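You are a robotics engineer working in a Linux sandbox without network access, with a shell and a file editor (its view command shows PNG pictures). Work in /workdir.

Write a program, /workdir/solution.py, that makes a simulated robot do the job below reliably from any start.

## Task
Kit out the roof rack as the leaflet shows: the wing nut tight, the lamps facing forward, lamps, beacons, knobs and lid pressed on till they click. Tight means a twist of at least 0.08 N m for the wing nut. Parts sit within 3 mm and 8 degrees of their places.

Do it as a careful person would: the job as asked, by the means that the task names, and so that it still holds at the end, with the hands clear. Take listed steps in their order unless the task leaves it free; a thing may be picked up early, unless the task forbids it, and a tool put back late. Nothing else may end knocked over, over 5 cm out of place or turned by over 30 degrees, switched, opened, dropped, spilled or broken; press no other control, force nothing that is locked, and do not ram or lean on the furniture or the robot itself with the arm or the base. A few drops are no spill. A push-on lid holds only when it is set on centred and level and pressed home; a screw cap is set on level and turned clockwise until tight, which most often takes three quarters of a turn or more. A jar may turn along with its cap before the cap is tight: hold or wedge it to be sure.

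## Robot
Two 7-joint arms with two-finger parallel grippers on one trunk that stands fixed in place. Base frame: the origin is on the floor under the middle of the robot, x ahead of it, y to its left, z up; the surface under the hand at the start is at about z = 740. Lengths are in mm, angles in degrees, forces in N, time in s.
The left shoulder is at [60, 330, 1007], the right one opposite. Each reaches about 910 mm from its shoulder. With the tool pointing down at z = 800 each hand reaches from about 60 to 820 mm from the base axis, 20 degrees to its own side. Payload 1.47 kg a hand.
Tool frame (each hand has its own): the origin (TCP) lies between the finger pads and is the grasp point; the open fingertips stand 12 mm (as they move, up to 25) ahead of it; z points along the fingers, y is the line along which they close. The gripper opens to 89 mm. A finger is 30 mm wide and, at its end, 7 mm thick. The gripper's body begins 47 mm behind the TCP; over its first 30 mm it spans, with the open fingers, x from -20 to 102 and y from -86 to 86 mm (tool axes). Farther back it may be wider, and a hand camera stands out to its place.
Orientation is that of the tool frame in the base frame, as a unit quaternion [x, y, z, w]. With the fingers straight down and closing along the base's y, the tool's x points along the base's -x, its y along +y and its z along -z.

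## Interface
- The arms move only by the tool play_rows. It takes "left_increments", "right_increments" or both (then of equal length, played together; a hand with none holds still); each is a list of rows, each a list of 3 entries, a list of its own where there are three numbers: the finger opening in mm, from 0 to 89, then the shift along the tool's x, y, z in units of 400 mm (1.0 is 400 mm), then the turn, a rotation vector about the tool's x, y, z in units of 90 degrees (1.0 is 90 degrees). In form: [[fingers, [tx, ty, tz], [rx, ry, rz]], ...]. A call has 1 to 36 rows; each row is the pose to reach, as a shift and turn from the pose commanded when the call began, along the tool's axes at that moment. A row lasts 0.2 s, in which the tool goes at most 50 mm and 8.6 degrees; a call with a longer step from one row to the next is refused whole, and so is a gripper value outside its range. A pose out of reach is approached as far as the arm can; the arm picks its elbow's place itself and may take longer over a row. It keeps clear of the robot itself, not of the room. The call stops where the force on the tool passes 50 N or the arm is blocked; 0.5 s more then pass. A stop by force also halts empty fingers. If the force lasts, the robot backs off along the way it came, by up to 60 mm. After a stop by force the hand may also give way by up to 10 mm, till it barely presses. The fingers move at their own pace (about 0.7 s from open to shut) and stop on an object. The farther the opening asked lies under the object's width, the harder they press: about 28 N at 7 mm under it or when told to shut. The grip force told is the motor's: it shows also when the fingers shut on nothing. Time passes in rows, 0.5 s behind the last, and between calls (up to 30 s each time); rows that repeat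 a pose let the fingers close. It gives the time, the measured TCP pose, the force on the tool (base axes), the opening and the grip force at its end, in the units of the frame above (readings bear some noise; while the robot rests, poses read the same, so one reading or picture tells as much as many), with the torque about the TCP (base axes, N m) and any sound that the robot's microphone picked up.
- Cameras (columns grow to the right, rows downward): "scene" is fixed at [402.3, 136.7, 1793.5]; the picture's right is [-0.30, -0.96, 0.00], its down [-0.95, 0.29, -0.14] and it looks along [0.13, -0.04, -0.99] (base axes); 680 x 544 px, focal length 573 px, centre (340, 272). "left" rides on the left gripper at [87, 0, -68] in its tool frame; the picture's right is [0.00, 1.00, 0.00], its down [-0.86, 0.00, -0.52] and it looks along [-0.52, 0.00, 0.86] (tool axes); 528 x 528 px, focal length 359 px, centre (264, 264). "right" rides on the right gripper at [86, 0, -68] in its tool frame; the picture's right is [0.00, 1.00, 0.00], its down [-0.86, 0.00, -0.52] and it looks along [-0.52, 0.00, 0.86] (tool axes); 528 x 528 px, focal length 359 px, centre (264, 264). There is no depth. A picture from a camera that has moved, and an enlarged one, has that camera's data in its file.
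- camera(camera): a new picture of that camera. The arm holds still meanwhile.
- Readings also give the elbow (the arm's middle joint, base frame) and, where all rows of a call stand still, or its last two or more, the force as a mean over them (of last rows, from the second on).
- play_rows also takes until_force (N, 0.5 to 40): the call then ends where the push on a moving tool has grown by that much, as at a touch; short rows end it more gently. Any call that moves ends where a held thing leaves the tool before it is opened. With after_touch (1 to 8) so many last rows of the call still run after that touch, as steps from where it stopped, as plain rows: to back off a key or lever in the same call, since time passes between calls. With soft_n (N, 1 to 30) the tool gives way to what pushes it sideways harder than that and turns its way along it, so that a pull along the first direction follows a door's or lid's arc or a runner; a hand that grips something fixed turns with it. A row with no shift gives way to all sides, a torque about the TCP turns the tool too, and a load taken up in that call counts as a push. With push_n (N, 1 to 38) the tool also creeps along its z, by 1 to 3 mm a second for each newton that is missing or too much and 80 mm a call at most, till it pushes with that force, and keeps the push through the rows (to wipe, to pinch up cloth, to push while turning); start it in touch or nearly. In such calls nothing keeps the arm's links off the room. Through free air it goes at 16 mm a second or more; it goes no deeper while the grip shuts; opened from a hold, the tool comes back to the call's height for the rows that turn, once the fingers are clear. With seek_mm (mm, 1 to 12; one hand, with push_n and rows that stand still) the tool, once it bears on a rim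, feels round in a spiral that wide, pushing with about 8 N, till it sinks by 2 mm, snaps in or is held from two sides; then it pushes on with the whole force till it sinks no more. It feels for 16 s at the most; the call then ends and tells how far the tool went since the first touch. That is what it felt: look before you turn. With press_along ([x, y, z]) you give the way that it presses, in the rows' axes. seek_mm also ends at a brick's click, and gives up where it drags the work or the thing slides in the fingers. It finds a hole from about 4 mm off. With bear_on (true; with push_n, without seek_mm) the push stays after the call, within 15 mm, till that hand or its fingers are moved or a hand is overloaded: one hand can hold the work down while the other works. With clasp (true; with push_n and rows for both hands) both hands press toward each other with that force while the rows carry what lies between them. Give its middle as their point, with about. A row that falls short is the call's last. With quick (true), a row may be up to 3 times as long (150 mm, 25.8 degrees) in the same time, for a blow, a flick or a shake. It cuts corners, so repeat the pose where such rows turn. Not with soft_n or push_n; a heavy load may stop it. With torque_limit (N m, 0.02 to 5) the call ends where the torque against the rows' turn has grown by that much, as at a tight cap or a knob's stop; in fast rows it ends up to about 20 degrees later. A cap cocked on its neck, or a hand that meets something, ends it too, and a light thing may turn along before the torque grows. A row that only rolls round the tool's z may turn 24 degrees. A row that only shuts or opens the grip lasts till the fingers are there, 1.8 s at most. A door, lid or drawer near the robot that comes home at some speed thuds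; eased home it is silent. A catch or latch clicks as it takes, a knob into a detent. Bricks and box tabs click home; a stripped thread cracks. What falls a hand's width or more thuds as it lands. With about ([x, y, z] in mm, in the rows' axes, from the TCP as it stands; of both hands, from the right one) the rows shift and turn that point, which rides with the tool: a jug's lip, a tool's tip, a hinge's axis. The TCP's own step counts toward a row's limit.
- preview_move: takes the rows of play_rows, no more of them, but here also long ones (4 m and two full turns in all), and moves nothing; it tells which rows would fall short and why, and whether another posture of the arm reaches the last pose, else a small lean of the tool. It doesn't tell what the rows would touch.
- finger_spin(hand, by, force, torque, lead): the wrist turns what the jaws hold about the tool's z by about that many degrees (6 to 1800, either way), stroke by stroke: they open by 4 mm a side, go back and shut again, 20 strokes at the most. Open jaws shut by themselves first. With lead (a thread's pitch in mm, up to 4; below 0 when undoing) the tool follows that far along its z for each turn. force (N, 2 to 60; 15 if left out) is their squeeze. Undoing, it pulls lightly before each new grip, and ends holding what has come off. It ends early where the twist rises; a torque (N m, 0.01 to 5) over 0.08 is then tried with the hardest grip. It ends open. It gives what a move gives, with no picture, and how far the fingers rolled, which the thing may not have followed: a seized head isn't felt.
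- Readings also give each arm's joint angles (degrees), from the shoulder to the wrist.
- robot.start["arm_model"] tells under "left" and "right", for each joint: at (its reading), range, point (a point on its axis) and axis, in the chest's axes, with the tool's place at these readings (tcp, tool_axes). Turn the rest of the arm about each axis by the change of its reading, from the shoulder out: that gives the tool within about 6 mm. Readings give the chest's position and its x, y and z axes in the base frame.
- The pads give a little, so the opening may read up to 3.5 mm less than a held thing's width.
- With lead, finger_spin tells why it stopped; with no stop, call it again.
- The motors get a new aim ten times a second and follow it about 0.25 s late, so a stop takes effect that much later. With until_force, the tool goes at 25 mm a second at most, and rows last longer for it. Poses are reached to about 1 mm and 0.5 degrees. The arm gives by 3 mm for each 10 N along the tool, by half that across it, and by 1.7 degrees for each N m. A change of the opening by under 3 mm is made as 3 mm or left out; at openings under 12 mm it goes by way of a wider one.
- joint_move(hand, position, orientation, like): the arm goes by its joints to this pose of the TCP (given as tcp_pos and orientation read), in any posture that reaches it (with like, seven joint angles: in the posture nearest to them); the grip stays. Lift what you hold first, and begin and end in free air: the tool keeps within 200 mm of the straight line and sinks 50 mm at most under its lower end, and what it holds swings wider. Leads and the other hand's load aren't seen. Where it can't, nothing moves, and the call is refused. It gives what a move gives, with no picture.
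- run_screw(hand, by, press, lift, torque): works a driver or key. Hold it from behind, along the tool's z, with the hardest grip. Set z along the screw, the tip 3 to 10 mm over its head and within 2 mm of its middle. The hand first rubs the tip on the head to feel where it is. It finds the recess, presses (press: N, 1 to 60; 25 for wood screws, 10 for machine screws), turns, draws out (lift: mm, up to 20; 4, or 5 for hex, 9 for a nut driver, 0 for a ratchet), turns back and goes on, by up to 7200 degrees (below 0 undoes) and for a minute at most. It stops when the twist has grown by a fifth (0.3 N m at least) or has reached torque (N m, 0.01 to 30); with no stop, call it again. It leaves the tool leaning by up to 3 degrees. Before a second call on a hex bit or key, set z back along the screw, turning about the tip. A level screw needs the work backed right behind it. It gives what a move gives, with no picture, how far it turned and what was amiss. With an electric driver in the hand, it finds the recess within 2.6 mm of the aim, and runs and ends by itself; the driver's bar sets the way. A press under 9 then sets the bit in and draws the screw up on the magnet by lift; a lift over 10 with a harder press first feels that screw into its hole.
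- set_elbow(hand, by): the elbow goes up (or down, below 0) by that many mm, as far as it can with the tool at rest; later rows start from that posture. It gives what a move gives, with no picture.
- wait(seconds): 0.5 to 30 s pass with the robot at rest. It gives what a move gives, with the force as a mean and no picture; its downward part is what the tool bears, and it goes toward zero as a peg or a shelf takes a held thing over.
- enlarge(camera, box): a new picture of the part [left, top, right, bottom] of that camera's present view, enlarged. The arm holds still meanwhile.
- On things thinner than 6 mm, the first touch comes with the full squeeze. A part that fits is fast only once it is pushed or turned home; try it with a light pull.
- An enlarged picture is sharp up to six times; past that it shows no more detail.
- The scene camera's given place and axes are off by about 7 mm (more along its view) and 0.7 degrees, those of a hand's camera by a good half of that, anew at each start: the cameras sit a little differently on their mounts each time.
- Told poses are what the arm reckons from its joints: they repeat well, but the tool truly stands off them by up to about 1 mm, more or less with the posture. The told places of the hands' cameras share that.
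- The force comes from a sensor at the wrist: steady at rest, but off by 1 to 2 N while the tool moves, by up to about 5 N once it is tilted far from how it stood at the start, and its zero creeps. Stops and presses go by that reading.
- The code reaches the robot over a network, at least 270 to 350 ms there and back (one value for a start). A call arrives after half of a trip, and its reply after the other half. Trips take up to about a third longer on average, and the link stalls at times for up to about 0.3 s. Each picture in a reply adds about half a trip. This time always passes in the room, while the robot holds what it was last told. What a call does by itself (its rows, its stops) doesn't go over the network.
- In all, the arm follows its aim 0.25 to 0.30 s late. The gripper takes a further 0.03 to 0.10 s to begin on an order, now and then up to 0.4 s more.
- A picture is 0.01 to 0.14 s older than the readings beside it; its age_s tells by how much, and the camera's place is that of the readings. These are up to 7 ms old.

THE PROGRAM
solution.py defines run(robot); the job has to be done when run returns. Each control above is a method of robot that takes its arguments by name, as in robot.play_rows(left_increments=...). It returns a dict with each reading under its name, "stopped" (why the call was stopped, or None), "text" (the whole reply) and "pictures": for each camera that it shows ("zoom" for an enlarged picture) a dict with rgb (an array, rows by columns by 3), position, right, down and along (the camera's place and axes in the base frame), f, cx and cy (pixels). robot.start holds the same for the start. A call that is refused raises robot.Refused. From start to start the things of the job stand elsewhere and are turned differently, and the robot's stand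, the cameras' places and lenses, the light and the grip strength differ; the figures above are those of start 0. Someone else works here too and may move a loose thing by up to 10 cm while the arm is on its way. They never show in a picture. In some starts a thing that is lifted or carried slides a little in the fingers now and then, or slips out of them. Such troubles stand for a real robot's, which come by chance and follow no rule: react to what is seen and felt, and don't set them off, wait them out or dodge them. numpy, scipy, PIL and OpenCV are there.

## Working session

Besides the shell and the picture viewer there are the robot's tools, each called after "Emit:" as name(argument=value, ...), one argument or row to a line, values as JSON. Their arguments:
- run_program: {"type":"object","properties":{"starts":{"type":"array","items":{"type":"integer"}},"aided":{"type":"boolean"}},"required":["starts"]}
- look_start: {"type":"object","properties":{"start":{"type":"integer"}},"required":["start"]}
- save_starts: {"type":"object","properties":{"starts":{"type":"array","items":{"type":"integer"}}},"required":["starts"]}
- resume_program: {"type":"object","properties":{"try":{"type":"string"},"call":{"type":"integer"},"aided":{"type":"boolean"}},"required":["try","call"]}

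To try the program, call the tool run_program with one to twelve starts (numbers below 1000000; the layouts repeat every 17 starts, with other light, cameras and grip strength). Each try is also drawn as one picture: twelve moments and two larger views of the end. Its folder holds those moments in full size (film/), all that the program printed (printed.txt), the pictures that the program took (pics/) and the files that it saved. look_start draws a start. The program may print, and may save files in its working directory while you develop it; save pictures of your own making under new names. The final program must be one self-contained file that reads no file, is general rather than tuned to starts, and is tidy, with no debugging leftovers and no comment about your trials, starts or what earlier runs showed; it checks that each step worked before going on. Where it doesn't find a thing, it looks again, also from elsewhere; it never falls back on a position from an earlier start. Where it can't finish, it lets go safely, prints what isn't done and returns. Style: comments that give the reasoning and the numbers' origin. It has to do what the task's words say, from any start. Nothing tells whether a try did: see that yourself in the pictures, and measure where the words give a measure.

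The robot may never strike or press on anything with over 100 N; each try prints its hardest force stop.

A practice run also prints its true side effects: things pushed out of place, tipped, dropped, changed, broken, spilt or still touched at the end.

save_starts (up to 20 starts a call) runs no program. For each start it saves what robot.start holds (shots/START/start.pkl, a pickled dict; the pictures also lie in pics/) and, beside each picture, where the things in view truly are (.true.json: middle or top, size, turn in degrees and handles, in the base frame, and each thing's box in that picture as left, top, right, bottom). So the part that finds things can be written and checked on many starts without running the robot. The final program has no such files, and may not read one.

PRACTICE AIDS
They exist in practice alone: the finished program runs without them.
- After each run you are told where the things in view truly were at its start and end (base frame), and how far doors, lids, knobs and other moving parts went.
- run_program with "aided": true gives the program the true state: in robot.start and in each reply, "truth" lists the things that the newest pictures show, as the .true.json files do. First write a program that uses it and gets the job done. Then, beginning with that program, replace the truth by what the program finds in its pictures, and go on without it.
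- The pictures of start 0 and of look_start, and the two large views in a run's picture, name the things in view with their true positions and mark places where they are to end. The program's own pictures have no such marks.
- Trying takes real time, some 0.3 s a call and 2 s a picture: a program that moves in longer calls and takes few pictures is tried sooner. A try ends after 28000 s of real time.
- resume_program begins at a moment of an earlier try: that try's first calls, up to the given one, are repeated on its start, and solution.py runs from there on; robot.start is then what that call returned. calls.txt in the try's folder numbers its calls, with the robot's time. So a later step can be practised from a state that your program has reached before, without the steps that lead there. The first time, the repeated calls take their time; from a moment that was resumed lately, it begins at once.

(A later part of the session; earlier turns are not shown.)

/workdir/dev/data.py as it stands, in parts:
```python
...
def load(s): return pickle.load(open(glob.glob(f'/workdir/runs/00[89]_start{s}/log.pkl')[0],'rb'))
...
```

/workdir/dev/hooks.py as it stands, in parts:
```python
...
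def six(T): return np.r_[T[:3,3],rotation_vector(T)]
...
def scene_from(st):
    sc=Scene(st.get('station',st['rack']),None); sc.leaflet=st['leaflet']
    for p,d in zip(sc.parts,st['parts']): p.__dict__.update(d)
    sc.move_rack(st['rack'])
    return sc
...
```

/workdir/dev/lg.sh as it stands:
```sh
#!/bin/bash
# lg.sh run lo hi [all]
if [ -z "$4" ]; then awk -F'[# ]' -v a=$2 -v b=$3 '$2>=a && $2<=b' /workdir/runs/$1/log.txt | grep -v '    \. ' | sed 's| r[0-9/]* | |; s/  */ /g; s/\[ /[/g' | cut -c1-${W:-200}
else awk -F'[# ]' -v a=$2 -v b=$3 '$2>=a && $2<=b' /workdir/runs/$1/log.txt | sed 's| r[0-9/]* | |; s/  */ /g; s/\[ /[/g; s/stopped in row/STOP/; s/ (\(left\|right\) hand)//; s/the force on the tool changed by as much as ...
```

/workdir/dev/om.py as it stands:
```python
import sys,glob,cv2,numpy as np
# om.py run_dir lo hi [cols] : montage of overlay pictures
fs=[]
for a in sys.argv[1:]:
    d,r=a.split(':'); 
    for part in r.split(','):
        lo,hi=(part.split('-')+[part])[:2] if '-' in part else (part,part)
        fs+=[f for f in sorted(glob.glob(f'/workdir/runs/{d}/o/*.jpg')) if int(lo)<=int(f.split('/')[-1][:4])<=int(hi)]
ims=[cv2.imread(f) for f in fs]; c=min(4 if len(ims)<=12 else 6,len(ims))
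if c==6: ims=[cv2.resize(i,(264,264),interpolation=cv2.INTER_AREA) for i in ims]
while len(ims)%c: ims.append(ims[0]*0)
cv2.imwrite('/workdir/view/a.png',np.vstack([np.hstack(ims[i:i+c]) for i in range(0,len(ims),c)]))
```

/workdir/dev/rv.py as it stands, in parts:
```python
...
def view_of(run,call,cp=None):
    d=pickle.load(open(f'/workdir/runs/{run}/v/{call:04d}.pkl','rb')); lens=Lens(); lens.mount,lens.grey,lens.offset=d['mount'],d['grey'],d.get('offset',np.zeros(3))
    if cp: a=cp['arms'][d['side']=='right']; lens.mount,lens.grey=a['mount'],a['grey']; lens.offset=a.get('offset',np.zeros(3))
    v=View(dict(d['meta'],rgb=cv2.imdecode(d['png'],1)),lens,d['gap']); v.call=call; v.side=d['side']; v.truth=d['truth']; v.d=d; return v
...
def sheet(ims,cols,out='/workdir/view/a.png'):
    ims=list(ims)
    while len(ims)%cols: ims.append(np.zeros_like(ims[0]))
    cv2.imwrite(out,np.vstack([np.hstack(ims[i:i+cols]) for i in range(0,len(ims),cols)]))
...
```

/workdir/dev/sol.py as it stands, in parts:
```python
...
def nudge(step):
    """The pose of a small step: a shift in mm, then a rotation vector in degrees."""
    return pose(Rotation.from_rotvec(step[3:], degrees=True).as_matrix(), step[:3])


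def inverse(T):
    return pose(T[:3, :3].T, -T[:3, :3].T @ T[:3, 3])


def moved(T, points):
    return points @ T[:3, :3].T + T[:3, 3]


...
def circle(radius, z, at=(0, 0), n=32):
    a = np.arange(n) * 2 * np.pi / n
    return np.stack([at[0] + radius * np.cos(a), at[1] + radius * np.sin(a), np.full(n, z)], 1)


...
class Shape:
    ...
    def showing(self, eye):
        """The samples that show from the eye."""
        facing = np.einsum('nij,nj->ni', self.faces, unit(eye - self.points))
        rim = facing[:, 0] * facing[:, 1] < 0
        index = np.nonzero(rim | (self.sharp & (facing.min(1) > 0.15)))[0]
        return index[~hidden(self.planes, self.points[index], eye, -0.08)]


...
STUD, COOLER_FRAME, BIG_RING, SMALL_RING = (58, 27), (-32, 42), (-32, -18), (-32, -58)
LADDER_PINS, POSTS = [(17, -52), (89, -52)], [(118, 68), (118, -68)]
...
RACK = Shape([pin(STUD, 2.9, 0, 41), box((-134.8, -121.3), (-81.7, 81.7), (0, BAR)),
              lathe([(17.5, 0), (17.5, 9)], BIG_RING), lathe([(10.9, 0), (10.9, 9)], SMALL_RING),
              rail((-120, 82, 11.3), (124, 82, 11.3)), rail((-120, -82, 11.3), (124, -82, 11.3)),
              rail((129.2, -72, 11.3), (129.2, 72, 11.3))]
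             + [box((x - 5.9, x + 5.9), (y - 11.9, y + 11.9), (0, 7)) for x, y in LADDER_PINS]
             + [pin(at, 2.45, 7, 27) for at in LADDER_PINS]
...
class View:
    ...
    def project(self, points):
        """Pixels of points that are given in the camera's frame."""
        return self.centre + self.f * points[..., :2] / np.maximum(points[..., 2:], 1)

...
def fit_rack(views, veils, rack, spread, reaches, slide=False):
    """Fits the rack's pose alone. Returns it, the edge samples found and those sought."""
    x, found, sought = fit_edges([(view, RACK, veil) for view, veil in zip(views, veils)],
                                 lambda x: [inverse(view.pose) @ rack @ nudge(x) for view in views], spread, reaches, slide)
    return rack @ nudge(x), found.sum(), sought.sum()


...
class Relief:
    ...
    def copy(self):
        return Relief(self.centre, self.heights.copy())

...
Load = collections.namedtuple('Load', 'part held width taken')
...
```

```bash
cd /workdir && cat src/d_scene.py; W=150 dev/lg.sh 028_start123 400 548 | grep -E "glance|wide|home|STEP|free"
```

```text
# ---------------------------------------------------------------------------------------------
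# The scene: where the rack, the leaflet and the parts are, and how high everything stands.
# ---------------------------------------------------------------------------------------------

LOG = []  # DEV
class Part:
    def __init__(self, kind):
        self.kind = kind
        self.pose = None     # None while it is not known, or in a hand
        self.left_at = None  # where it was last known to be
        self.doubted = False
        self.faint = -0.1    # the worst colour match that it has given without having been moved
        self.place = None    # its pose in the rack's frame, once it has been put there
        self.fast = False    # whether it has clicked home or been felt tight
        self.pressed = 0     # how often it has borne the hardest press

    @property
    def middle(self):
        return moved(self.pose, self.kind.shape.middle)

    @property
    def top(self):
        return moved(self.pose, self.kind.shape.corners)[:, 2].max()

    def pieces(self):
        return [moved(self.pose, piece) for piece in self.kind.shape.pieces]


class Relief:
    """The height of the topmost surface over each square millimetre round the rack."""
    HALF = 640

    def __init__(self, centre, heights):
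        self.centre, self.heights = centre, heights

    def copy(self):
        return Relief(self.centre, self.heights.copy())

    def cells(self, points):
        return np.clip((points[..., :2] - self.centre + self.HALF + 0.5).astype(np.int32), 0, 2 * self.HALF - 1)

    def at(self, points):
        cells = self.cells(points)
        return self.heights[cells[..., 0], cells[..., 1]]

    def add(self, pieces):
        for piece, planes in zip(pieces, hull_planes(pieces)):
            cells = self.cells(piece)
            low, high = cells.min(0), cells.max(0) + 1
            inside = np.zeros(high - low, 'u1')
            cv2.fillConvexPoly(inside, cv2.convexHull(np.ascontiguousarray((cells - low)[:, ::-1])), 1)
            xy = np.argwhere(inside) + low
            roofs = planes[planes[:, 2] > 0.3]
            tops = -((xy + self.centre - self.HALF) @ roofs[:, :2].T + roofs[:, 3]) / roofs[:, 2]
            top = tops.min(1, initial=piece[:, 2].max())
            self.heights[tuple(xy.T)] = np.maximum(self.heights[tuple(xy.T)], top)
        return self

    def widened(self, radius):
        return Relief(self.centre, cv2.dilate(self.heights, disc(radius)))


def disc(radius):
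    n = int(np.ceil(radius))
    return (np.hypot(*np.mgrid[-n:n + 1, -n:n + 1]) <= radius + 0.3).astype('u1')


def colour_scores(rgb):
    """For each colour of the kit, how surely each pixel has it, from -1 to 1.

    rgb is taken relative to the deck's grey. In the log ratios red/green (a) and green/blue (b),
    board and table lie on the line from grey to (0.35, 0.7), in light and shade alike; the
    borders run midway between that line and the colours measured on the parts."""
    red, light, blue = np.moveaxis(np.log(rgb), -1, 0)
    a, b = red - light, light - blue
    tint, least = np.hypot(a, b), np.minimum
    margins = dict(red=least(a - 0.6, 0.55 * a - b),
                   orange=least(a - 0.5, b - 0.5 * a),
                   yellow=least(b - 0.6 - 0.5 * a, 0.65 - a),
                   green=least(-0.05 - a, b + 0.75 * a),
                   teal=least(-0.25 - a, least(-0.75 * a - b, b - 0.47 * a)),
                   blue=least(-0.2 - b, 0.47 * a - b),
                   black=least(-0.35 - light, np.maximum(0.3 - tint, least(-1.7 - light, 0.55 - tint))),
                   white=least(light + 0.3, 0.22 - tint))
    return {name: np.clip(margin / 0.1, -1, 1).astype('f4') for name, margin in margins.items()}, light


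def paint(canvas, outlines, value=1):
    """Fills the convex outline round each set of pixels."""
    for uv in outlines:
        corners = ((uv - 0.5) * 16).astype(np.int32)
        cv2.fillConvexPoly(canvas, cv2.convexHull(corners), value, shift=4)
    return canvas


def cover(view, pieces, grow=0):
    """The pixels that convex pieces, given in the base frame, take up in a picture."""
    outlines = []
    for piece in pieces:
        points = moved(inverse(view.pose), piece)
        front, back = points[points[:, 2] > 15], points[points[:, 2] <= 15]
        cuts = [a + (b - a) * (a[2] - 15) / (a[2] - b[2]) for a in front for b in back]
        if len(front):
            outlines.append(view.project(np.vstack([front] + cuts)))
    return cv2.dilate(paint(np.zeros(view.rgb.shape[:2], 'u1'), outlines), disc(grow)) > 0


def plan_view(views, maps, frame, xs, ys, height):
    """Lays the pictures' maps flat on a level plane: their sum there, and how many saw each point."""
    points = moved(frame, np.stack(np.broadcast_arrays(xs[:, None], ys[None], height), -1))
    total, count = 0, 0
    for view, values in zip(views, maps):
        at = (view.pixels(points) - 0.5).astype('f4')
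        seen = cv2.remap(values, at, None, cv2.INTER_LINEAR, borderValue=np.nan)
        total, count = total + np.nan_to_num(seen), count + ~np.isnan(seen)
    return total, count


def greyness(view):
    """1 where a picture is grey and -1 where it is wooden. The log ratio of red to blue is 0 to 0.25
    for grey, with the cameras' colour casts, and 0.6 to 1 for the wood."""
    grey = np.clip((0.42 - np.log((view.smooth[..., 0] + 4) / (view.smooth[..., 2] + 4))) / 0.15, -1, 1)
    return np.where(cover(view, [moved(view.tool, piece) for piece in jaw_pieces(view.gap)], 25), np.nan, grey)


def find_grey_on_wood(views, frame, xs, ys, height, pattern, yaws):
    """Where a pattern of grey (1) and wooden (-1) areas fits best: its pose, and the fit up to 1."""
    total, count = plan_view(views, [greyness(view) for view in views], frame, xs, ys, height)
    grey = (total / np.maximum(count, 1)).astype('f4')
    offsets = np.arange(-80, 81) * (xs[1] - xs[0])
    best = -1, None
    for yaw in yaws:
        local = moved(turn(Z, -yaw), np.stack(np.broadcast_arrays(offsets[:, None], offsets[None], 0), -1))
        signs = pattern(local[..., 0], local[..., 1])
        kernel = np.where(signs > 0, 0.5 / np.sum(signs > 0), 0) - np.where(signs < 0, 0.5 / np.sum(signs < 0), 0)
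        fit = cv2.filter2D(grey, -1, kernel.astype('f4'), borderType=cv2.BORDER_CONSTANT)
        i, j = np.unravel_index(fit.argmax(), fit.shape)
        if fit[i, j] > best[0]:
            best = fit[i, j], frame @ shift(xs[i], ys[j], height) @ turn(Z, yaw)
    return best[1], best[0]


def find_rack(views, table):
    """The rack is a grey oblong with the wooden board all round it. Returns its pose or None."""
    def pattern(x, y):
        beyond = np.maximum(np.abs(x) - 135, np.abs(y) - 85)
        return 1 * (beyond < 0) * (beyond > -30) - 1 * (beyond > 6) * (beyond < 36)

    rack, fit = find_grey_on_wood(views, np.eye(4), np.arange(250, 1000, 3.), np.arange(-450, 450, 3.),
                                  table - TABLE, pattern, np.arange(-30, 31, 3))
    return rack if fit > 0.5 else None


def find_leaflet(views, rack):
    """The leaflet's white lower edge meets the brown table behind the board."""
    def pattern(x, y):
        sheet = (x > 0) * (x < 14) * (np.abs(y) < 208)
        return 1 * sheet - 1 * (x > -14) * (x < 10) * (np.abs(y) < 236) * ((x < 0) | (np.abs(y) > 214))

    leaflet, fit = find_grey_on_wood(views, rack, np.arange(150, 320, 3.), np.arange(-330, 330, 3.), TABLE,
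                                     pattern, np.arange(-10, 11))
    if fit < 0.3:
        return None
    # Its ends show better higher up, in the plane of the sheet.
    ys = np.arange(-330, 330, 3.)
    total, count = plan_view(views, [greyness(view) for view in views], leaflet @ turn(Y, -61), np.arange(5, 90, 5.), ys, 0)
    grey = np.convolve(total.sum(0) / np.maximum(count.sum(0), 1), np.repeat([-1, 1, 0, 1, -1], [6, 6, 127, 6, 6]), 'same')
    return leaflet @ shift(0, ys[grey.argmax()], 0)


class Scene:
    """The station's frame is that of the rack as it stood at first. The rack itself is loose."""

    def __init__(self, rack, leaflet):
        self.station = rack
        self.table = rack[2, 3] + TABLE
        self.leaflet = [] if leaflet is None else [moved(leaflet, LEAFLET)]
        self.parts = [Part(kind) for kind in KIT]
        self.rack_doubted = False
        self.move_rack(rack)

    def move_rack(self, rack):
        self.rack = rack
        self.ground = Relief(self.station[:2, 3], np.full((2 * Relief.HALF,) * 2, self.table, 'f4'))
        self.ground.add(self.on_table([box(BOARD_X, BOARD_Y, (TABLE, BOARD))] + FIXTURES[:2]) + self.on_rack([DECK]))
        self.fixed = self.ground.copy().add(self.on_rack(RACK.pieces) + self.on_table(FIXTURES) + self.leaflet)
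        for part in self.parts:
            if part.place is not None:
                part.pose = rack @ part.place

    def on_table(self, pieces):
        return [moved(self.station, piece) for piece in pieces]

    def on_rack(self, pieces):
        return [moved(self.rack, piece) for piece in pieces]

    def others(self, part):
        return [other for other in self.parts if other is not part and other.pose is not None]

    def relief(self, without=None):
        return self.fixed.copy().add([piece for other in self.others(without) for piece in other.pieces()])

    def colours(self, view):
        """The colour scores of a picture, with nan where the background could pass for the colour."""
        if view.scores is None:
            scores, light = colour_scores((view.smooth + 4) / (view.lens.grey + 4))
            # Pixels to the millimetre, on the table in the middle of the picture.
            scale = view.f * max(-view.pose[2, 2], 0.5) / (view.pose[2, 3] - self.table)
            # A coloured face in deep shade looks black, which speaks neither for nor against its colour.
            shade = np.minimum(scores['black'], (-1.2 - light) * 4).clip(-1, 0)
            scores = {name: np.maximum(score, shade) for name, score in scores.items()}
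            # On the deck and the next tables all is grey: black is what is much darker than its
            # surroundings, and white what is brighter than the deck.
            deck = cover(view, self.on_rack([DECK[DECK[:, 2] == 0]]))
            pale = deck | cover(view, self.on_table([box((-900, 900), (s * TABLE_SIDE, s * 900), [TABLE]) for s in (1, -1)]))
            around = cv2.morphologyEx(light, cv2.MORPH_CLOSE, np.ones((int(17 * scale) * 2 + 1,) * 2))
            black = np.minimum(scores['black'], np.where(pale, np.maximum(around - 0.55, -1.2) - light, 1) * 6).clip(-1, 1)
            # The dark gaps between the tables are narrower than any part.
            gaps = cover(view, self.on_table([box((-300, 600), (s * (TABLE_SIDE - 6), s * (TABLE_SIDE + 6)), [TABLE])
                                             for s in (1, -1)]), 2)
            black = np.where(gaps, cv2.morphologyEx(black, cv2.MORPH_OPEN, disc(min(3.5 * scale, 20))), black)
            # The floor is dark, and so are the rack's sides and those fittings that no part covers.
            mounted = cover(view, [piece for part in self.others(None) if part.place is not None for piece in part.pieces()])
            dark = cover(view, self.on_table([box((-900, TABLE_FRONT + 2), (-900, 900), [TABLE])]) + self.on_rack(RACK.pieces), 3)
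            dark = (dark | cover(view, self.on_rack([DECK]), 4) & ~deck) & ~mounted
            # Blur eats a pixel of each black patch.
            scores['black'] = np.where(dark, np.nan, cv2.dilate(black.astype('f4'), disc(1.2)))
            bare = light[deck & ~dark & ~mounted]
            white = np.where(deck, min(np.median(bare) + 0.25, 0.4) if len(bare) else 0.4, 0.4)
            scores['white'] = np.minimum(scores['white'], np.where(dark | pale, (light - white).clip(0) * 8, 1))
            blind = cover(view, [moved(view.tool, p) for p in jaw_pieces(view.gap)] + self.leaflet, 4)
            view.scores = {name: np.where(blind, np.nan, score).astype('f4') for name, score in scores.items()}
        return view.scores

    def unclaimed(self, view, part, height):
        """The scores of a part's colours, with nan where a known other part shows. A part that is
        sought at that height may lie on top of mounted ones."""
        taken = cover(view, [piece for other in self.others(part) for piece in other.pieces()
                             if other.place is None or other.top > height + 2
                             or part.kind is not other.kind and part.kind.colours[0] in other.kind.colours], 4)
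        scores = dict(self.colours(view))
        scores['pale'] = scores['white'].clip(0) - 0.5 * scores[part.kind.colours[0]].clip(0)
        return {name: np.where(taken, np.nan, scores[name]) for name in set(part.kind.colours)}

    def veil(self, view, part=None):
        """A test of which points, in the camera's frame, the fingers or other parts hide."""
        pieces = [piece for other in self.others(part) for piece in other.pieces()]
        if view.load and view.load.part is not part:
            pieces += [moved(view.tool @ view.load.held, piece) for piece in view.load.part.kind.shape.pieces]
        planes = hull_planes(pieces)
        return lambda points: view.behind_jaws(points) | hidden(planes, moved(view.pose, points), view.pose[:3, 3], -0.3)

    def search(self, part, views, wrong=()):
        """Looks for a part all over the table. Returns the find, or None."""
        kind = part.kind
        xs, ys = np.arange(TABLE_FRONT - 10, 330, 2.), np.arange(-440, 440, 2.)
        heights = [TABLE + 8, BOARD + 8, BOARD + 20, 10, 24, 38]
        low, high = ([self.unclaimed(view, part, self.station[2, 3] + height)[kind.colours[0]].clip(0) for view in views]
                     for height in (heights[0], heights[-1]))
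        plans = [plan_view(views, high if height > 0 else low, self.station, xs, ys, height) for height in heights]
        heat = np.array([cv2.GaussianBlur(total / (count + 0.5), (0, 0), min(kind.shape.radius, kind.holds[0].width) / 4)
                         for total, count in plans])
        # A part's middle lies no farther over what bears it than its own size.
        grid = moved(self.station, box(xs, ys, [0])).reshape(len(xs), len(ys), 3)
        bearing = self.relief(part).widened(25).at(grid) - self.station[2, 3]
        heat *= np.reshape(heights, (-1, 1, 1)) < bearing + kind.height + 5
        for x, y, _ in moved(inverse(self.station), np.reshape(wrong, (-1, 3))):
            heat[:, np.hypot((xs - x)[:, None], ys - y) < kind.shape.radius + 8] = 0
        best = None
        for _ in range(4):
            k, i, j = np.unravel_index(heat.argmax(), heat.shape)
            if heat[k, i, j] < 0.05:
                break
            heat[:, np.hypot((xs - xs[i])[:, None], ys - ys[j]) < kind.shape.radius + 12] = 0
            found = Finder(self, part, views, moved(self.station, np.array([xs[i], ys[j], heights[k]]))).best()
            if found: LOG.append((kind.name,found))  # DEV
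            if found and (best is None or found.colour > best.colour):
                best = found
            if best and best.colour > SURE:
                break
        best = best if best and best.colour > POSSIBLE else None
        part.pose = best.pose if best else None
        return best
#410 t928 glance 410 [-0.37 -0.65 -0.83 -0.05 0.05 -0.03] 0.75 412.36
#414 t936 home? knob [0.47 0.8 1.39 -0. 0. -0.16]
#426 t962 glance 426 [-0.15 0.18 -1.11 -0.04 0.06 0.03] 0.74 416.54
#430 t970 home? knob [0.7 0.76 1.02 -0. 0. -0.64]
#430 t970 === STEP 6 beacon
#432 t974 glance 432 [-0.42 1.16 0.06 -0. -0. -0.1 ] 0.69 182.26
#436 t986 home? beacon [71.65 -10.08 -34.6 89.91 -19.75 4.05]
#438 t996 glance 438 [0.85 0.08 -0.21 0.01 -0.02 -0.02] 0.75 210.79
#441 t1001 home? beacon [-279.5 -184.25 -25.99 77.45 50.21 4.58]
#455 t1028 glance 455 [-0.68 -1.38 -0.16 0.03 0.02 0. ] 0.78 367.5
#458 t1033 home? beacon [-261.58 92.54 -26.07 92.54 0.28 0.27]
#473 t1070 glance 473 [1.04 0.83 -0.05 -0.01 -0.01 -0.01] 0.88 141.37
#476 t1075 home? beacon [-267.6 84.49 -33.86 0. 0. -6.06]
#486 t1100 glance 486 [0.19 -0.35 0.73 -0.01 -0.02 -0.02] 0.83 191.06
#503 t1134 glance 503 [-0.81 0.43 -0.08 0.01 0.01 0.03] 0.63 569.9
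#506 t1141 home? beacon [0.34 0.02 0.43 -0. -0. -0.34]
#506 t1141 === STEP 7 beacon
#508 t1147 glance 508 [-0.75 1.49 0.09 -0.04 0.01 -0.56] 0.51 234.77
#512 t1158 home? beacon [71.11 126.76 -34.8 90.03 -19.28 4.52]
#512 t1158 free beacon (21.56, 23.0) None
#527 t1198 glance 527 [-0.15 1.26 0.08 -0.01 0.07 0.54] 0.61 450.73
#530 t1203 home? beacon [-250.39 214.92 -26.24 1.12 -91.75 1.09]
#545 t1243 glance 545 [1.36 0.83 0.04 0.01 -0.01 0.2 ] 0.57 155.44
#548 t1249 home? beacon [-263.17 216.82 -33.77 -0. 0. 0.78]
```

```bash
cd /workdir/dev && export OMP_NUM_THREADS=1 OPENBLAS_NUM_THREADS=1 && cat > gl.py <<'E'
from rv import *
run=sys.argv[1]; ims=[]
for c in map(int,sys.argv[2:]):
    v=view_of(run,c); sc=scene_from(v.d['state']); l=v.d['load']
    if l: v.load=Load(sc.parts[l[0]],*l[1:])
    veil=sc.veil(v); spread=np.array([1.5,1.5,.6,.1,.1,.5])
    r,f,s=fit_rack([v],[veil],sc.rack,spread,(2.5,1.2,.7))
    w,f2,s2=fit_rack([v],[veil],sc.rack,spread*[4,4,1,1,1,4],(10,3,1.2,.7),True)
    print(c,'prior',six(sc.rack)[[0,1,5]],'narrow',six(r)[[0,1,5]],round(f/max(s,1),2),round(s),'wide',six(w)[[0,1,5]],round(f2/max(s2,1),2))
    im=(255*(v.rgb[...,::-1]/255.)**.7).astype('u1').copy()
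    for T,col in (r,(0,0,255)),(w,(0,255,0)):
        C=inverse(v.pose)@T; P=moved(C,RACK.points[RACK.showing(inverse(C)[:3,3])]); P=P[P[:,2]>10]; P=P[~veil(P)]
        for u,w_ in v.project(P)-.5:
            if abs(u)<5000 and abs(w_)<5000: cv2.circle(im,(int(u*16),int(w_*16)),12,col,-1,cv2.LINE_AA,4)
    cv2.putText(im,str(c),(4,16),0,.55,(255,255,0),2); ims.append(im)
sheet(ims,3)
E
python gl.py 028_start123 503 508 527 545 557 568
```

```text
503 prior [664.31 -28.95   0.15] narrow [663.5  -28.52   0.18] 0.63 570 wide [662.68 -29.64   0.36] 0.66
508 prior [663.5  -28.52   0.18] narrow [662.73 -27.05  -0.37] 0.51 234 wide [664.66 -27.04   0.55] 0.53
527 prior [662.74 -27.03  -0.38] narrow [662.6  -25.78   0.16] 0.61 451 wide [662.59 -25.68   0.42] 0.59
545 prior [662.6  -25.78   0.16] narrow [663.96 -24.94   0.36] 0.57 155 wide [663.89 -28.52   0.24] 0.88
557 prior [662.6  -25.78   0.16] narrow [662.78 -25.8    0.25] 0.67 162 wide [665.83 -28.37   0.21] 0.73
568 prior [662.78 -25.8    0.25] narrow [662.27 -25.87   0.14] 0.81 207 wide [659.5  -28.78   0.18] 0.69
```

View /workdir/view/a.png

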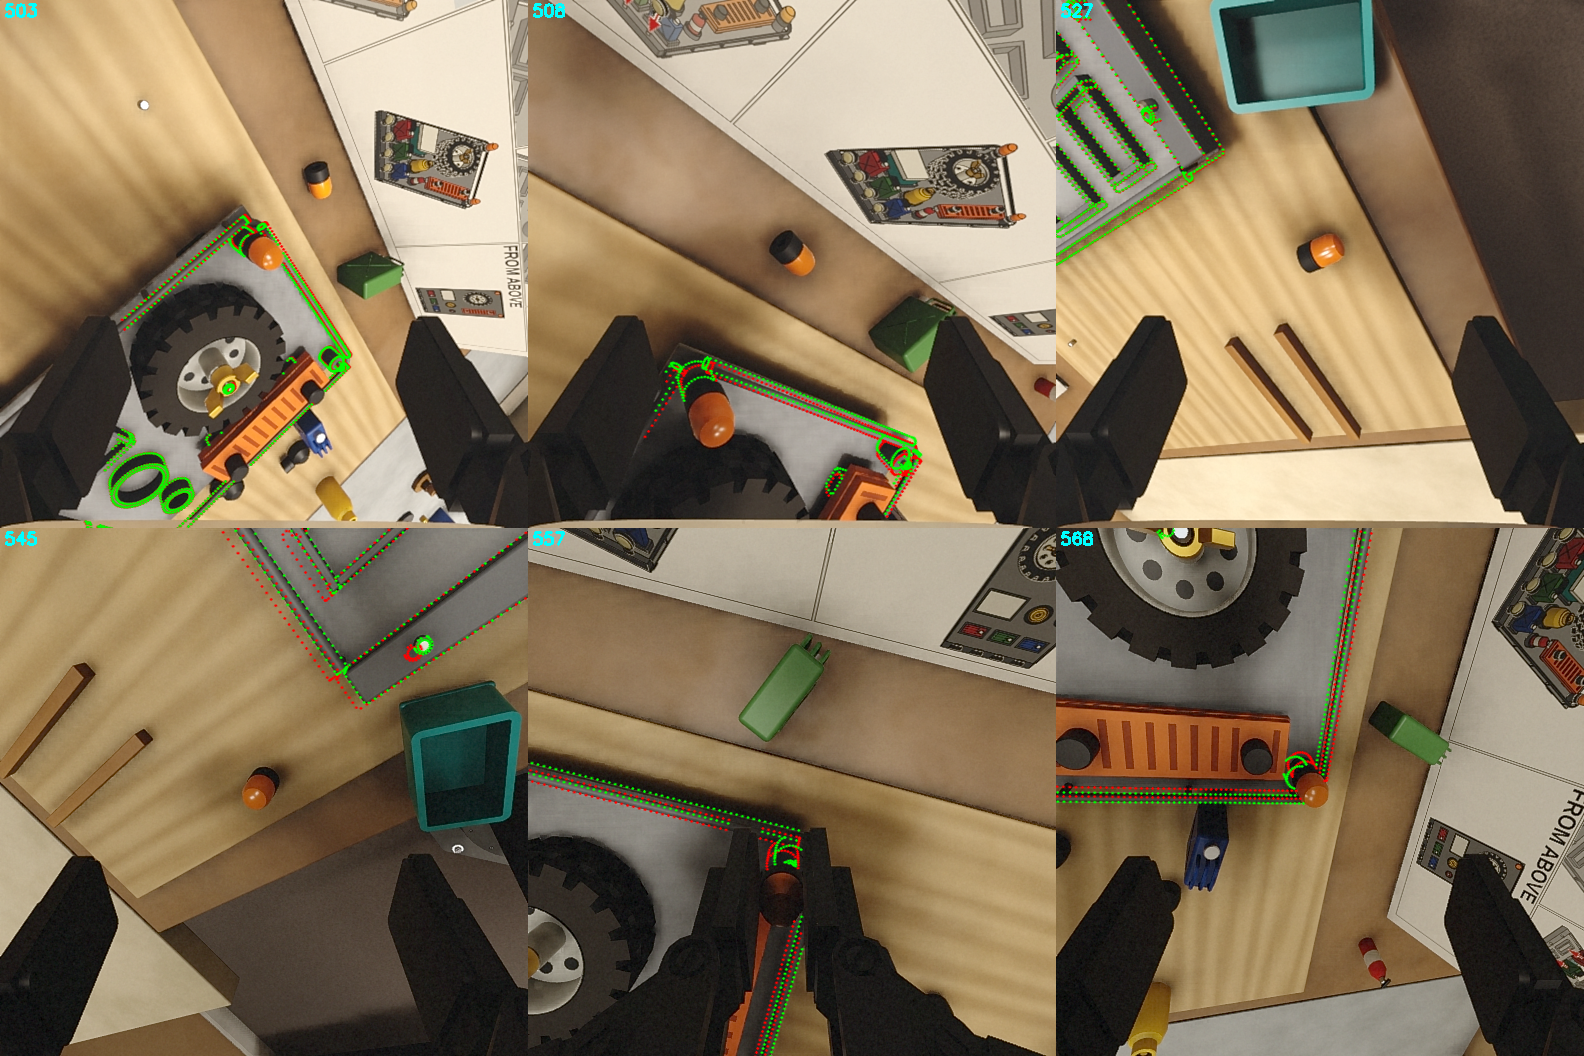

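```bash
cd /workdir/dev && export OMP_NUM_THREADS=1 OPENBLAS_NUM_THREADS=1 && cat > /tmp/t2.py <<'E'
import sys; sys.path.insert(0,'/workdir/dev')
from rv import *
import time
rng=np.random.default_rng(0)
for run in ['023_start120','023_start121','023_start124','023_start125','028_start119','028_start122','028_start126']:
    f=sorted(glob.glob(f'/workdir/runs/{run}/v/*_inspect.pkl'))[0]; e=pickle.load(open(f,'rb')); sc=scene_from(e['state']); V=[view_of(run,c) for c in e['views']]
    tr={t['name']:0 for t in V[0].truth}
    B=np.array([t['centre'] for t in V[0].truth if t['name'] in('beacon','ladder knob','wing nut')]); 
    P=np.array([[*p,0] for p in list(POSTS)+list(LADDER_PINS)+[STUD]])
    def err(r):
        Q=moved(r,P); return np.mean([min((q-B)[:,:2],key=np.linalg.norm) for q in Q],0)
    print(run,[v.side[0] for v in V],[v.f for v in V],'tracked',six(sc.rack)[[0,1,5]],err(sc.rack))
    veils=[sc.veil(v) for v in V]; r0=sc.rack
    for k in range(5):
        g=r0@nudge(np.array([*rng.uniform(-4,4,2),0,0,0,rng.uniform(-1.5,1.5)])*(k>0)); t=time.time()
        r,fo,s=fit_rack(V,veils,g,[9,9,.6,.1,.1,3],(12,3,1.2,.7),True)
        r2,fo2,s2=fit_rack(V,veils,g,[3,3,.6,.1,.1,1],(4,2,1.2,.7),True)
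        print('   ',six(inverse(r0)@r)[[0,1,2,5]],round(fo/s,2),round(s),err(r),'|',six(inverse(r0)@r2)[[0,1,2,5]],round(fo2/s2,2),round(time.time()-t,1))
E
python /tmp/t2.py
```

```text
023_start120 ['l', 'l'] [488.0, 480.6] tracked [563.67 -27.98   0.33] [-0.24  1.49]
    [ 0.21 -0.92  0.53 -0.14] 0.76 2256 [-0.06  0.37] | [ 0.21 -0.92  0.52 -0.14] 0.76 0.4
    [ 0.05 -0.56 -0.54  0.01] 0.66 2262 [-0.19  0.94] | [ 0.04 -0.52 -0.58  0.01] 0.66 0.4
    [ 0.21 -0.93  0.53 -0.14] 0.76 2254 [-0.06  0.37] | [ 0.21 -0.92  0.53 -0.14] 0.76 0.5
    [ 0.21 -0.93  0.53 -0.14] 0.76 2253 [-0.06  0.37] | [ 0.11 -1.15  0.04 -0.24] 0.71 0.5
    [ 0.21 -0.94  0.52 -0.14] 0.76 2250 [-0.06  0.35] | [ 0.21 -0.92  0.52 -0.14] 0.76 0.4
023_start121 ['l', 'l'] [503.6, 490.5] tracked [561.78 -29.81   0.22] [-1.17 -0.51]
    [ 0.13 -0.52 -0.77 -0.12] 0.68 2267 [-1.07 -1.19] | [ 0.13 -0.52 -0.77 -0.12] 0.68 0.4
    [ 0.13 -0.52 -0.77 -0.12] 0.68 2268 [-1.07 -1.19] | [ 0.16 -0.64 -0.71 -0.23] 0.67 0.4
    [ 0.13 -0.52 -0.77 -0.12] 0.68 2267 [-1.07 -1.19] | [ 0.13 -0.52 -0.77 -0.12] 0.68 0.4
    [ 0.13 -0.52 -0.77 -0.12] 0.68 2267 [-1.07 -1.19] | [ 0.99 -2.44 -1.43  1.15] 0.41 0.4
    [ 0.13 -0.52 -0.77 -0.12] 0.68 2267 [-1.07 -1.19] | [ 0.13 -0.52 -0.77 -0.12] 0.68 0.4
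023_start124 ['r', 'r'] [495.7, 570.3] tracked [613.54  20.29  -0.12] [0.3  0.12]
    [-0.01  0.12  0.23  0.06] 0.77 2284 [0.31 0.33] | [-0.01  0.12  0.23  0.06] 0.77 0.4
    [-0.01  0.12  0.22  0.06] 0.77 2284 [0.31 0.33] | [-0.    0.12  0.23  0.06] 0.77 0.5
    [-0.01  0.12  0.23  0.06] 0.77 2284 [0.31 0.33] | [-0.01  0.13  0.22  0.06] 0.77 0.5
    [-0.01  0.12  0.23  0.06] 0.77 2284 [0.31 0.33] | [-0.01  0.12  0.23  0.06] 0.77 0.5
    [-0.01  0.12  0.23  0.06] 0.77 2284 [0.31 0.33] | [-0.01  0.12  0.23  0.06] 0.77 0.4
023_start125 ['l', 'l'] [515.9, 531.9] tracked [558.24 -56.21 -21.62] [-0.26  1.2 ]
    [ 0.21 -0.75 -0.05 -0.15] 0.7 2175 [-0.46  0.24] | [ 0.21 -0.75 -0.05 -0.15] 0.7 0.4
    [ 0.21 -0.75 -0.04 -0.15] 0.7 2176 [-0.46  0.25] | [ 0.21 -0.75 -0.04 -0.15] 0.7 0.4
    [ 0.18  1.12 -1.37 -0.08] 0.61 2114 [0.27 2.08] | [-0.09  0.7  -1.12 -0.48] 0.54 0.4
    [ 0.21 -0.75 -0.05 -0.15] 0.7 2174 [-0.46  0.24] | [ 0.21 -0.76 -0.06 -0.15] 0.7 0.4
    [ 0.22 -0.79 -0.1  -0.18] 0.7 2175 [-0.48  0.17] | [ 0.28 -0.95 -0.24 -0.25] 0.7 0.4
028_start119 ['l', 'l'] [497.0, 533.4] tracked [613.94  71.23   0.25] [0.   0.98]
    [ 0.18 -0.67  0.24 -0.1 ] 0.69 2294 [0.16 0.17] | [ 0.21 -0.65  0.36 -0.09] 0.7 0.4
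    [ 0.18 -0.67  0.24 -0.1 ] 0.69 2294 [0.16 0.16] | [ 0.21 -0.65  0.36 -0.09] 0.7 0.4
    [ 0.14 -0.74  0.04 -0.15] 0.68 2300 [0.11 0.03] | [-0.06  1.08 -1.35 -0.05] 0.61 0.4
    [ 0.16 -0.68  0.18 -0.11] 0.69 2297 [0.14 0.15] | [ 0.13 -0.67  0.1  -0.1 ] 0.69 0.5
    [ 0.14 -0.74  0.06 -0.14] 0.69 2299 [0.11 0.04] | [-0.05  1.07 -1.35 -0.05] 0.61 0.5
028_start122 ['l', 'l'] [510.4, 500.9] tracked [562.63 -29.9   -0.34] [0.14 1.03]
    [ 0.28 -0.99 -0.06 -0.25] 0.67 2241 [ 0.34 -0.31] | [ 0.32 -0.93  0.07 -0.23] 0.67 0.4
    [ 0.28 -0.98 -0.05 -0.25] 0.67 2241 [ 0.34 -0.31] | [ 0.33 -0.93  0.09 -0.22] 0.67 0.4
    [ 0.27 -0.99 -0.08 -0.25] 0.67 2243 [ 0.33 -0.32] | [ 0.24 -1.02 -0.17 -0.26] 0.66 0.4
    [ 0.28 -0.99 -0.06 -0.25] 0.67 2241 [ 0.34 -0.31] | [ 0.26 -1.01 -0.12 -0.26] 0.67 0.5
    [ 0.3  -0.95  0.03 -0.24] 0.67 2243 [ 0.37 -0.25] | [ 0.2  -0.64 -0.9  -0.11] 0.63 0.5
028_start126 ['l', 'r'] [499.6, 504.9] tracked [ 563.47 -130.17   -0.06] [-0.55 -0.25]
    [ 0.34 -0.88  0.36 -0.01] 0.75 2371 [-0.21 -1.15] | [ 0.34 -0.88  0.36 -0.01] 0.75 0.5
    [-0.01 -0.3  -0.99  0.12] 0.66 2367 [-0.53 -0.38] | [-0.02 -0.29 -1.    0.13] 0.66 0.5
    [ 0.34 -0.88  0.36 -0.01] 0.75 2371 [-0.21 -1.15] | [-0.04 -0.26 -1.03  0.12] 0.66 0.4
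    [ 0.02 -1.21 -0.3  -0.21] 0.66 2369 [-0.58 -1.75] | [ 0.34 -0.88  0.36 -0.01] 0.75 0.5
    [ 0.34 -0.88  0.36 -0.01] 0.75 2370 [-0.21 -1.16] | [-0.28  1.09 -1.38  0.04] 0.61 0.5
```

```bash
cd /workdir && W=170 dev/lg.sh 028_start119 60 100 | grep -v glance; echo; W=170 dev/lg.sh 028_start122 104 185 | grep -v glance;  W=150 dev/lg.sh 028_start122 121 143 a | grep ' \. '; cd dev; python om.py 028_start119:60-95 | tail -1
```

```text
#61 t173 slid? (0.89, 0.55) (0.97, 0.61)
#61 t173 held wheel [61] [671.06 96.86 835.89] tilt 0.7 yaw 75 c0.89 e0.55 [0. -0.12 -0.36 0.61 -0.05 0.19] ('spare wheel', [0.1, -1.1, -1.1], 0, 97.0)
#65 t183 high [0.24 -0.29 -1.49 -0. -0.07 -0.08]
#65 t183 high [0.24 -0.29 -1.49 -0. -0.07 -0.08]
#65 t183 high [0.24 -0.29 -1.49 -0. -0.07 -0.08]
#65 t183 high [0.24 -0.29 -1.49 -0. -0.07 -0.08]
#65 t183 high [0.24 -0.29 -1.49 -0. -0.07 -0.08]
#65 t183 mounted wheel False
#72 t194 look wheel [70, 72] [672.01 96.99 784.03] tilt 0.0 yaw -10 c0.82 e0.50 ('spare wheel', [0.0, -0.0, 0.0], 0, 97.0)
#72 t194 home? wheel [0.3 0.08 -0.5 -0. -0. 5.2 ]
#72 t194 === STEP 1 wing nut
#77 t204 look wing nut [75, 77] [463.64 353.04 755.3 ] tilt 90.0 yaw 106 c0.65 e0.80 ('wing nut', [-0.4, -1.0, 0.3], 90, 106.0)
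#77 t204 home? wing nut [-215.39 254.08 -44.13 -76.27 57.04 -57.04]
#77 t204 move wing nut left 30.41 31.8 False [476.85 356.94 778.05 159.08 23.02 -65.89] [674.08 285.84 779.62 114.64 -114.64 23.32]
#79 t213 hover wing nut [79] none 
#79 t213 TROUBLE the wing nut is no longer where it was
#85 t223 look wing nut [83, 85] [463.15 354.55 755.43] tilt 90.0 yaw 103 c-0.08 e0.05 ('wing nut', [-4.8, 43.5, 0.4], 90, 84.0)
#94 t241 look wing nut [92, 94] [467.7 310.59 755.4 ] tilt 90.0 yaw 84 c0.64 e0.82 ('wing nut', [-0.3, -0.4, 0.4], 90, 84.0)
#94 t241 home? wing nut [-211.64 214.67 -44.03 72. 64.86 64.86]
#94 t241 move wing nut left 42.59 15.7 False [467.95 312.5 777.4 117.99 -130.88 5.15] [675.08 271.56 777.44 87.81 -152.1 3.83]
#96 t250 hover wing nut [96] [467.54 310.8 755.37] tilt 90.1 yaw 84 c0.88 e0.88 [-0.16 0.2 -0.03 -0.07 0.07 -0.13] ('wing nut', [-0.5, -0.2, 0.4], 90, 84.0)

#109 t271 look wing nut [106, 109] [729.1 -37.13 750.53] tilt 116.5 yaw 152 c0.67 e0.83 ('wing nut', [0.1, -0.1, -0.5], 116, 153.0)
#109 t271 home? wing nut [105.67 -40.84 -45.6 -109.41 40.14 3.72]
#109 t271 cornered
#109 t271 free wing nut None 22.66
#120 t314 look wing nut [117, 120] [735.17 -44.76 746.3 ] tilt 90.2 yaw -175 c0.64 e0.87 ('wing nut', [0.2, -0.8, -0.7], 90, -176.0)
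#120 t314 home? wing nut [114.53 -48.78 -53.3 -89.97 11.1 17.71]
#120 t314 move wing nut right 56.91 15.7 False [737.44 -44.45 770.05 -177.47 -7.14 -26. ] [499.56 -181. 778.89 -107.28 -107.28 -33.83]
#122 t323 hover wing nut [122] [735.36 -44.7 746.34] tilt 90.1 yaw -175 c0.43 e0.83 [0.2 0.06 0.04 0.04 -0. 0.25] ('wing nut', [0.4, -0.7, -0.7], 90, -176.0)
#127 t331 TROUBLE the wing nut did not come between the fingers
#134 t344 look wing nut [131, 134] [733.68 -41.91 746.5 ] tilt 89.3 yaw -175 c0.56 e0.87 ('wing nut', [0.7, -0.9, -0.5], 89, -175.0)
#134 t344 home? wing nut [113.4 -46.37 -53.22 -89.11 11.84 19.29]
#134 t344 move wing nut left 66.24 15.7 False [736.59 -41.89 770.18 -6.9 164.7 1.9 ] [663.82 199.97 778.89 107.28 107.28 -33.83]
#137 t362 hover wing nut [137] [733.83 -41.1 746.5 ] tilt 89.4 yaw -175 c0.34 e0.59 [0.15 0.81 -0. -0.02 -0.06 -0.33] ('wing nut', [0.8, -0.1, -0.5], 89, -175.0)
#142 t371 TROUBLE the wing nut did not come between the fingers
#149 t383 look wing nut [146, 149] [731.52 -38.43 747.37] tilt 87.1 yaw -175 c0.65 e0.79 ('wing nut', [0.5, -0.4, 0.4], 88, -175.0)
#149 t383 home? wing nut [110.85 -43.4 -52.65 -86.65 13.92 20.81]
#149 t383 cornered
#149 t383 free wing nut (21.6, 15.7) None
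#151 t393 hover wing nut [151] [731.49 -38.46 747.39] tilt 87.1 yaw -175 c0.39 e0.86 [-0.03 -0.03 0.01 0.08 0.02 -0.34] ('wing nut', [0.5, -0.5, 0.4], 88, -175.0)
#157 t405 slid? (0.73, 0.5) (0.76, 0.51)
#157 t405 held wing nut [157] [664.81 194.79 781.81] tilt 87.1 yaw 69 c0.73 e0.50 [-0.5 -0.71 -0.49 -0.09 0.55 -0.12] ('wing nut', [-0.2, 0.8, -0.2], 85, 74.0)
#159 t410 set down [0.45 -0.39 0.46]
#166 t421 look wing nut [164, 166] [665.66 195.66 755.52] tilt 90.0 yaw 71 c0.76 e0.84 ('wing nut', [0.7, -0.3, 0.5], 90, 71.0)
#166 t421 home? wing nut [38.03 201.34 -44.11 77.23 55.11 55.11]
#166 t421 move wing nut left 28.55 31.8 False [675.71 192.24 776.67 -176.63 29.14 7.71] [655.96 208.21 776.3 114.53 -66.12 70.18]
#168 t424 hover wing nut [168] [665.37 195.69 755.45] tilt 90.0 yaw 71 c0.32 e0.81 [-0.29 0.04 -0.07 -0.03 -0.04 0.11] ('wing nut', [0.4, -0.3, 0.5], 90, 71.0)
#174 t435 held wing nut [174] [664.54 193.96 783.29] tilt 21.3 yaw 29 c0.49 e0.87 [-0.5 -0.03 0.63 -0.42 0.7 0.47] ('wing nut', [0.5, -1.0, 0.3], 22, 29.0)
#176 t440 set down [-0.19 -0.19 -0.33]
#183 t452 look wing nut [181, 183] [661.69 197.85 756.55] tilt 0.0 yaw 30 c0.27 e0.79 ('wing nut', [0.7, -0.2, -0.5], 0, 30.0)
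#183 t452 home? wing nut [41.5 200.99 -50.93 0. 0. 29.71]
#183 t452 move wing nut left 8.64 14.0 True [661.69 197.85 776.86 46.52 -173.88 -0. ] [621.05 -3.32 827.79 -180. -0.38 -0. ]
#185 t458 hover wing nut [185] [661.68 198.07 756.56] tilt 0.1 yaw 30 c0.02 e0.87 [-0.01 0.22 0.02 0.05 -0.03 -0.07] ('wing nut', [0.7, 0.1, -0.4], 0, 30.0)
#121 t323 . r [736.9 -43.5 802.2] tilt [16.5 1.5] gap 88.8 0.0 F [0.2 -0.1 -0.1] M [0.01, 0.01, 0.01] 
#123 t326 . r [737.2 -44.8 792.2] tilt [16.3 1.4] gap 22.8 0.0 F [0.3 -0.1 -0.2] M [0.0, 0.05, 0.02] 
#124 t327 . r [737.4 -43.8 769.8] tilt [16.3 1.5] gap 22.8 0.1 F [0.1 0. -0.3] M [0.0, 0.0, 0.01] 
#125 t329 . r [738.6 -44.3 771.8] tilt [16.5 1.5] gap 9.5 4.4 F [1. -0.8 2.5] M [0.02, 0.0, 0.01] 
#126 t330 . r [737.2 -44.4 769.4] tilt [16.3 1. ] gap 22.5 0.1 F [0.5 0. 0. ] M [-0.01, 0.07, 0.01] 
#127 t331 . r [738.1 -44. 791.6] tilt [16.4 1.5] gap 22.5 0.0 F [0.2 -0.2 -0.3] M [0.02, 0.03, 0.01] 
#128 t333 . r [737.7 -43.8 822.3] tilt [16.5 1.5] gap 22.5 0.1 F [0.4 0. -0.4] M [-0.01, 0.04, 0.01] 
#129 t336 . r [718.7 -63.8 836.4] tilt [13.9 5.6] gap 88.8 0.0 F [0.3 -0.1 -0.1] M [0.01, 0.04, 0.01] 
#132 t343 . r [708.2 -44.9 835.2] tilt [13.5 5.9] gap 88.8 0.1 F [0.2 -0.4 -0.6] M [0.05, 0.03, 0.03] 
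#133 t344 . r [708.2 -45.4 835.8] tilt [13.7 5.6] gap 88.8 0.0 F [0.2 -0.1 -0.2] M [0.02, 0.02, 0.02] 
#135 t356 . r [270.4 -511.4 1044.4] tilt [0.2 -0. ] gap 88.8 0.1 F [0.1 0. -0.2] M [-0.01, 0.02, 0.0] 
#136 t362 . l [734.3 -44.1 802.2] tilt [14.9 1.8] gap 88.8 0.0 F [0.2 0.3 0.9] M [-0.03, 0.11, 0.0] 
#138 t365 . l [736.9 -41.3 792.6] tilt [14.9 1.8] gap 22.8 0.1 F [0.4 0.4 0.7] M [-0.04, 0.13, 0.0] 
#139 t366 . l [736.9 -41.1 770.7] tilt [14.9 1.8] gap 22.5 0.0 F [0.2 0.1 0.3] M [0.0, 0.08, 0.02] 
#140 t368 . l [737.3 -41.7 772.9] tilt [15.2 1.8] gap 9.2 3.3 F [1. -0.1 2.9] M [-0.03, 0.08, 0.0] 
#141 t369 . l [736.9 -41.5 769.6] tilt [15. 1.8] gap 22.8 0.1 F [0.3 0.3 0.5] M [-0.02, 0.1, 0.01] 
#142 t371 . l [736.4 -41.3 792.9] tilt [15.2 1.7] gap 22.8 0.1 F [-0.2 0.5 -0.2] M [-0.05, 0.01, 0.0] 
#143 t372 . l [736.6 -41.5 823.2] tilt [15.2 1.7] gap 22.8 0.2 F [0. 0.5 0.4] M [-0.05, 0.06, -0.01] 
```

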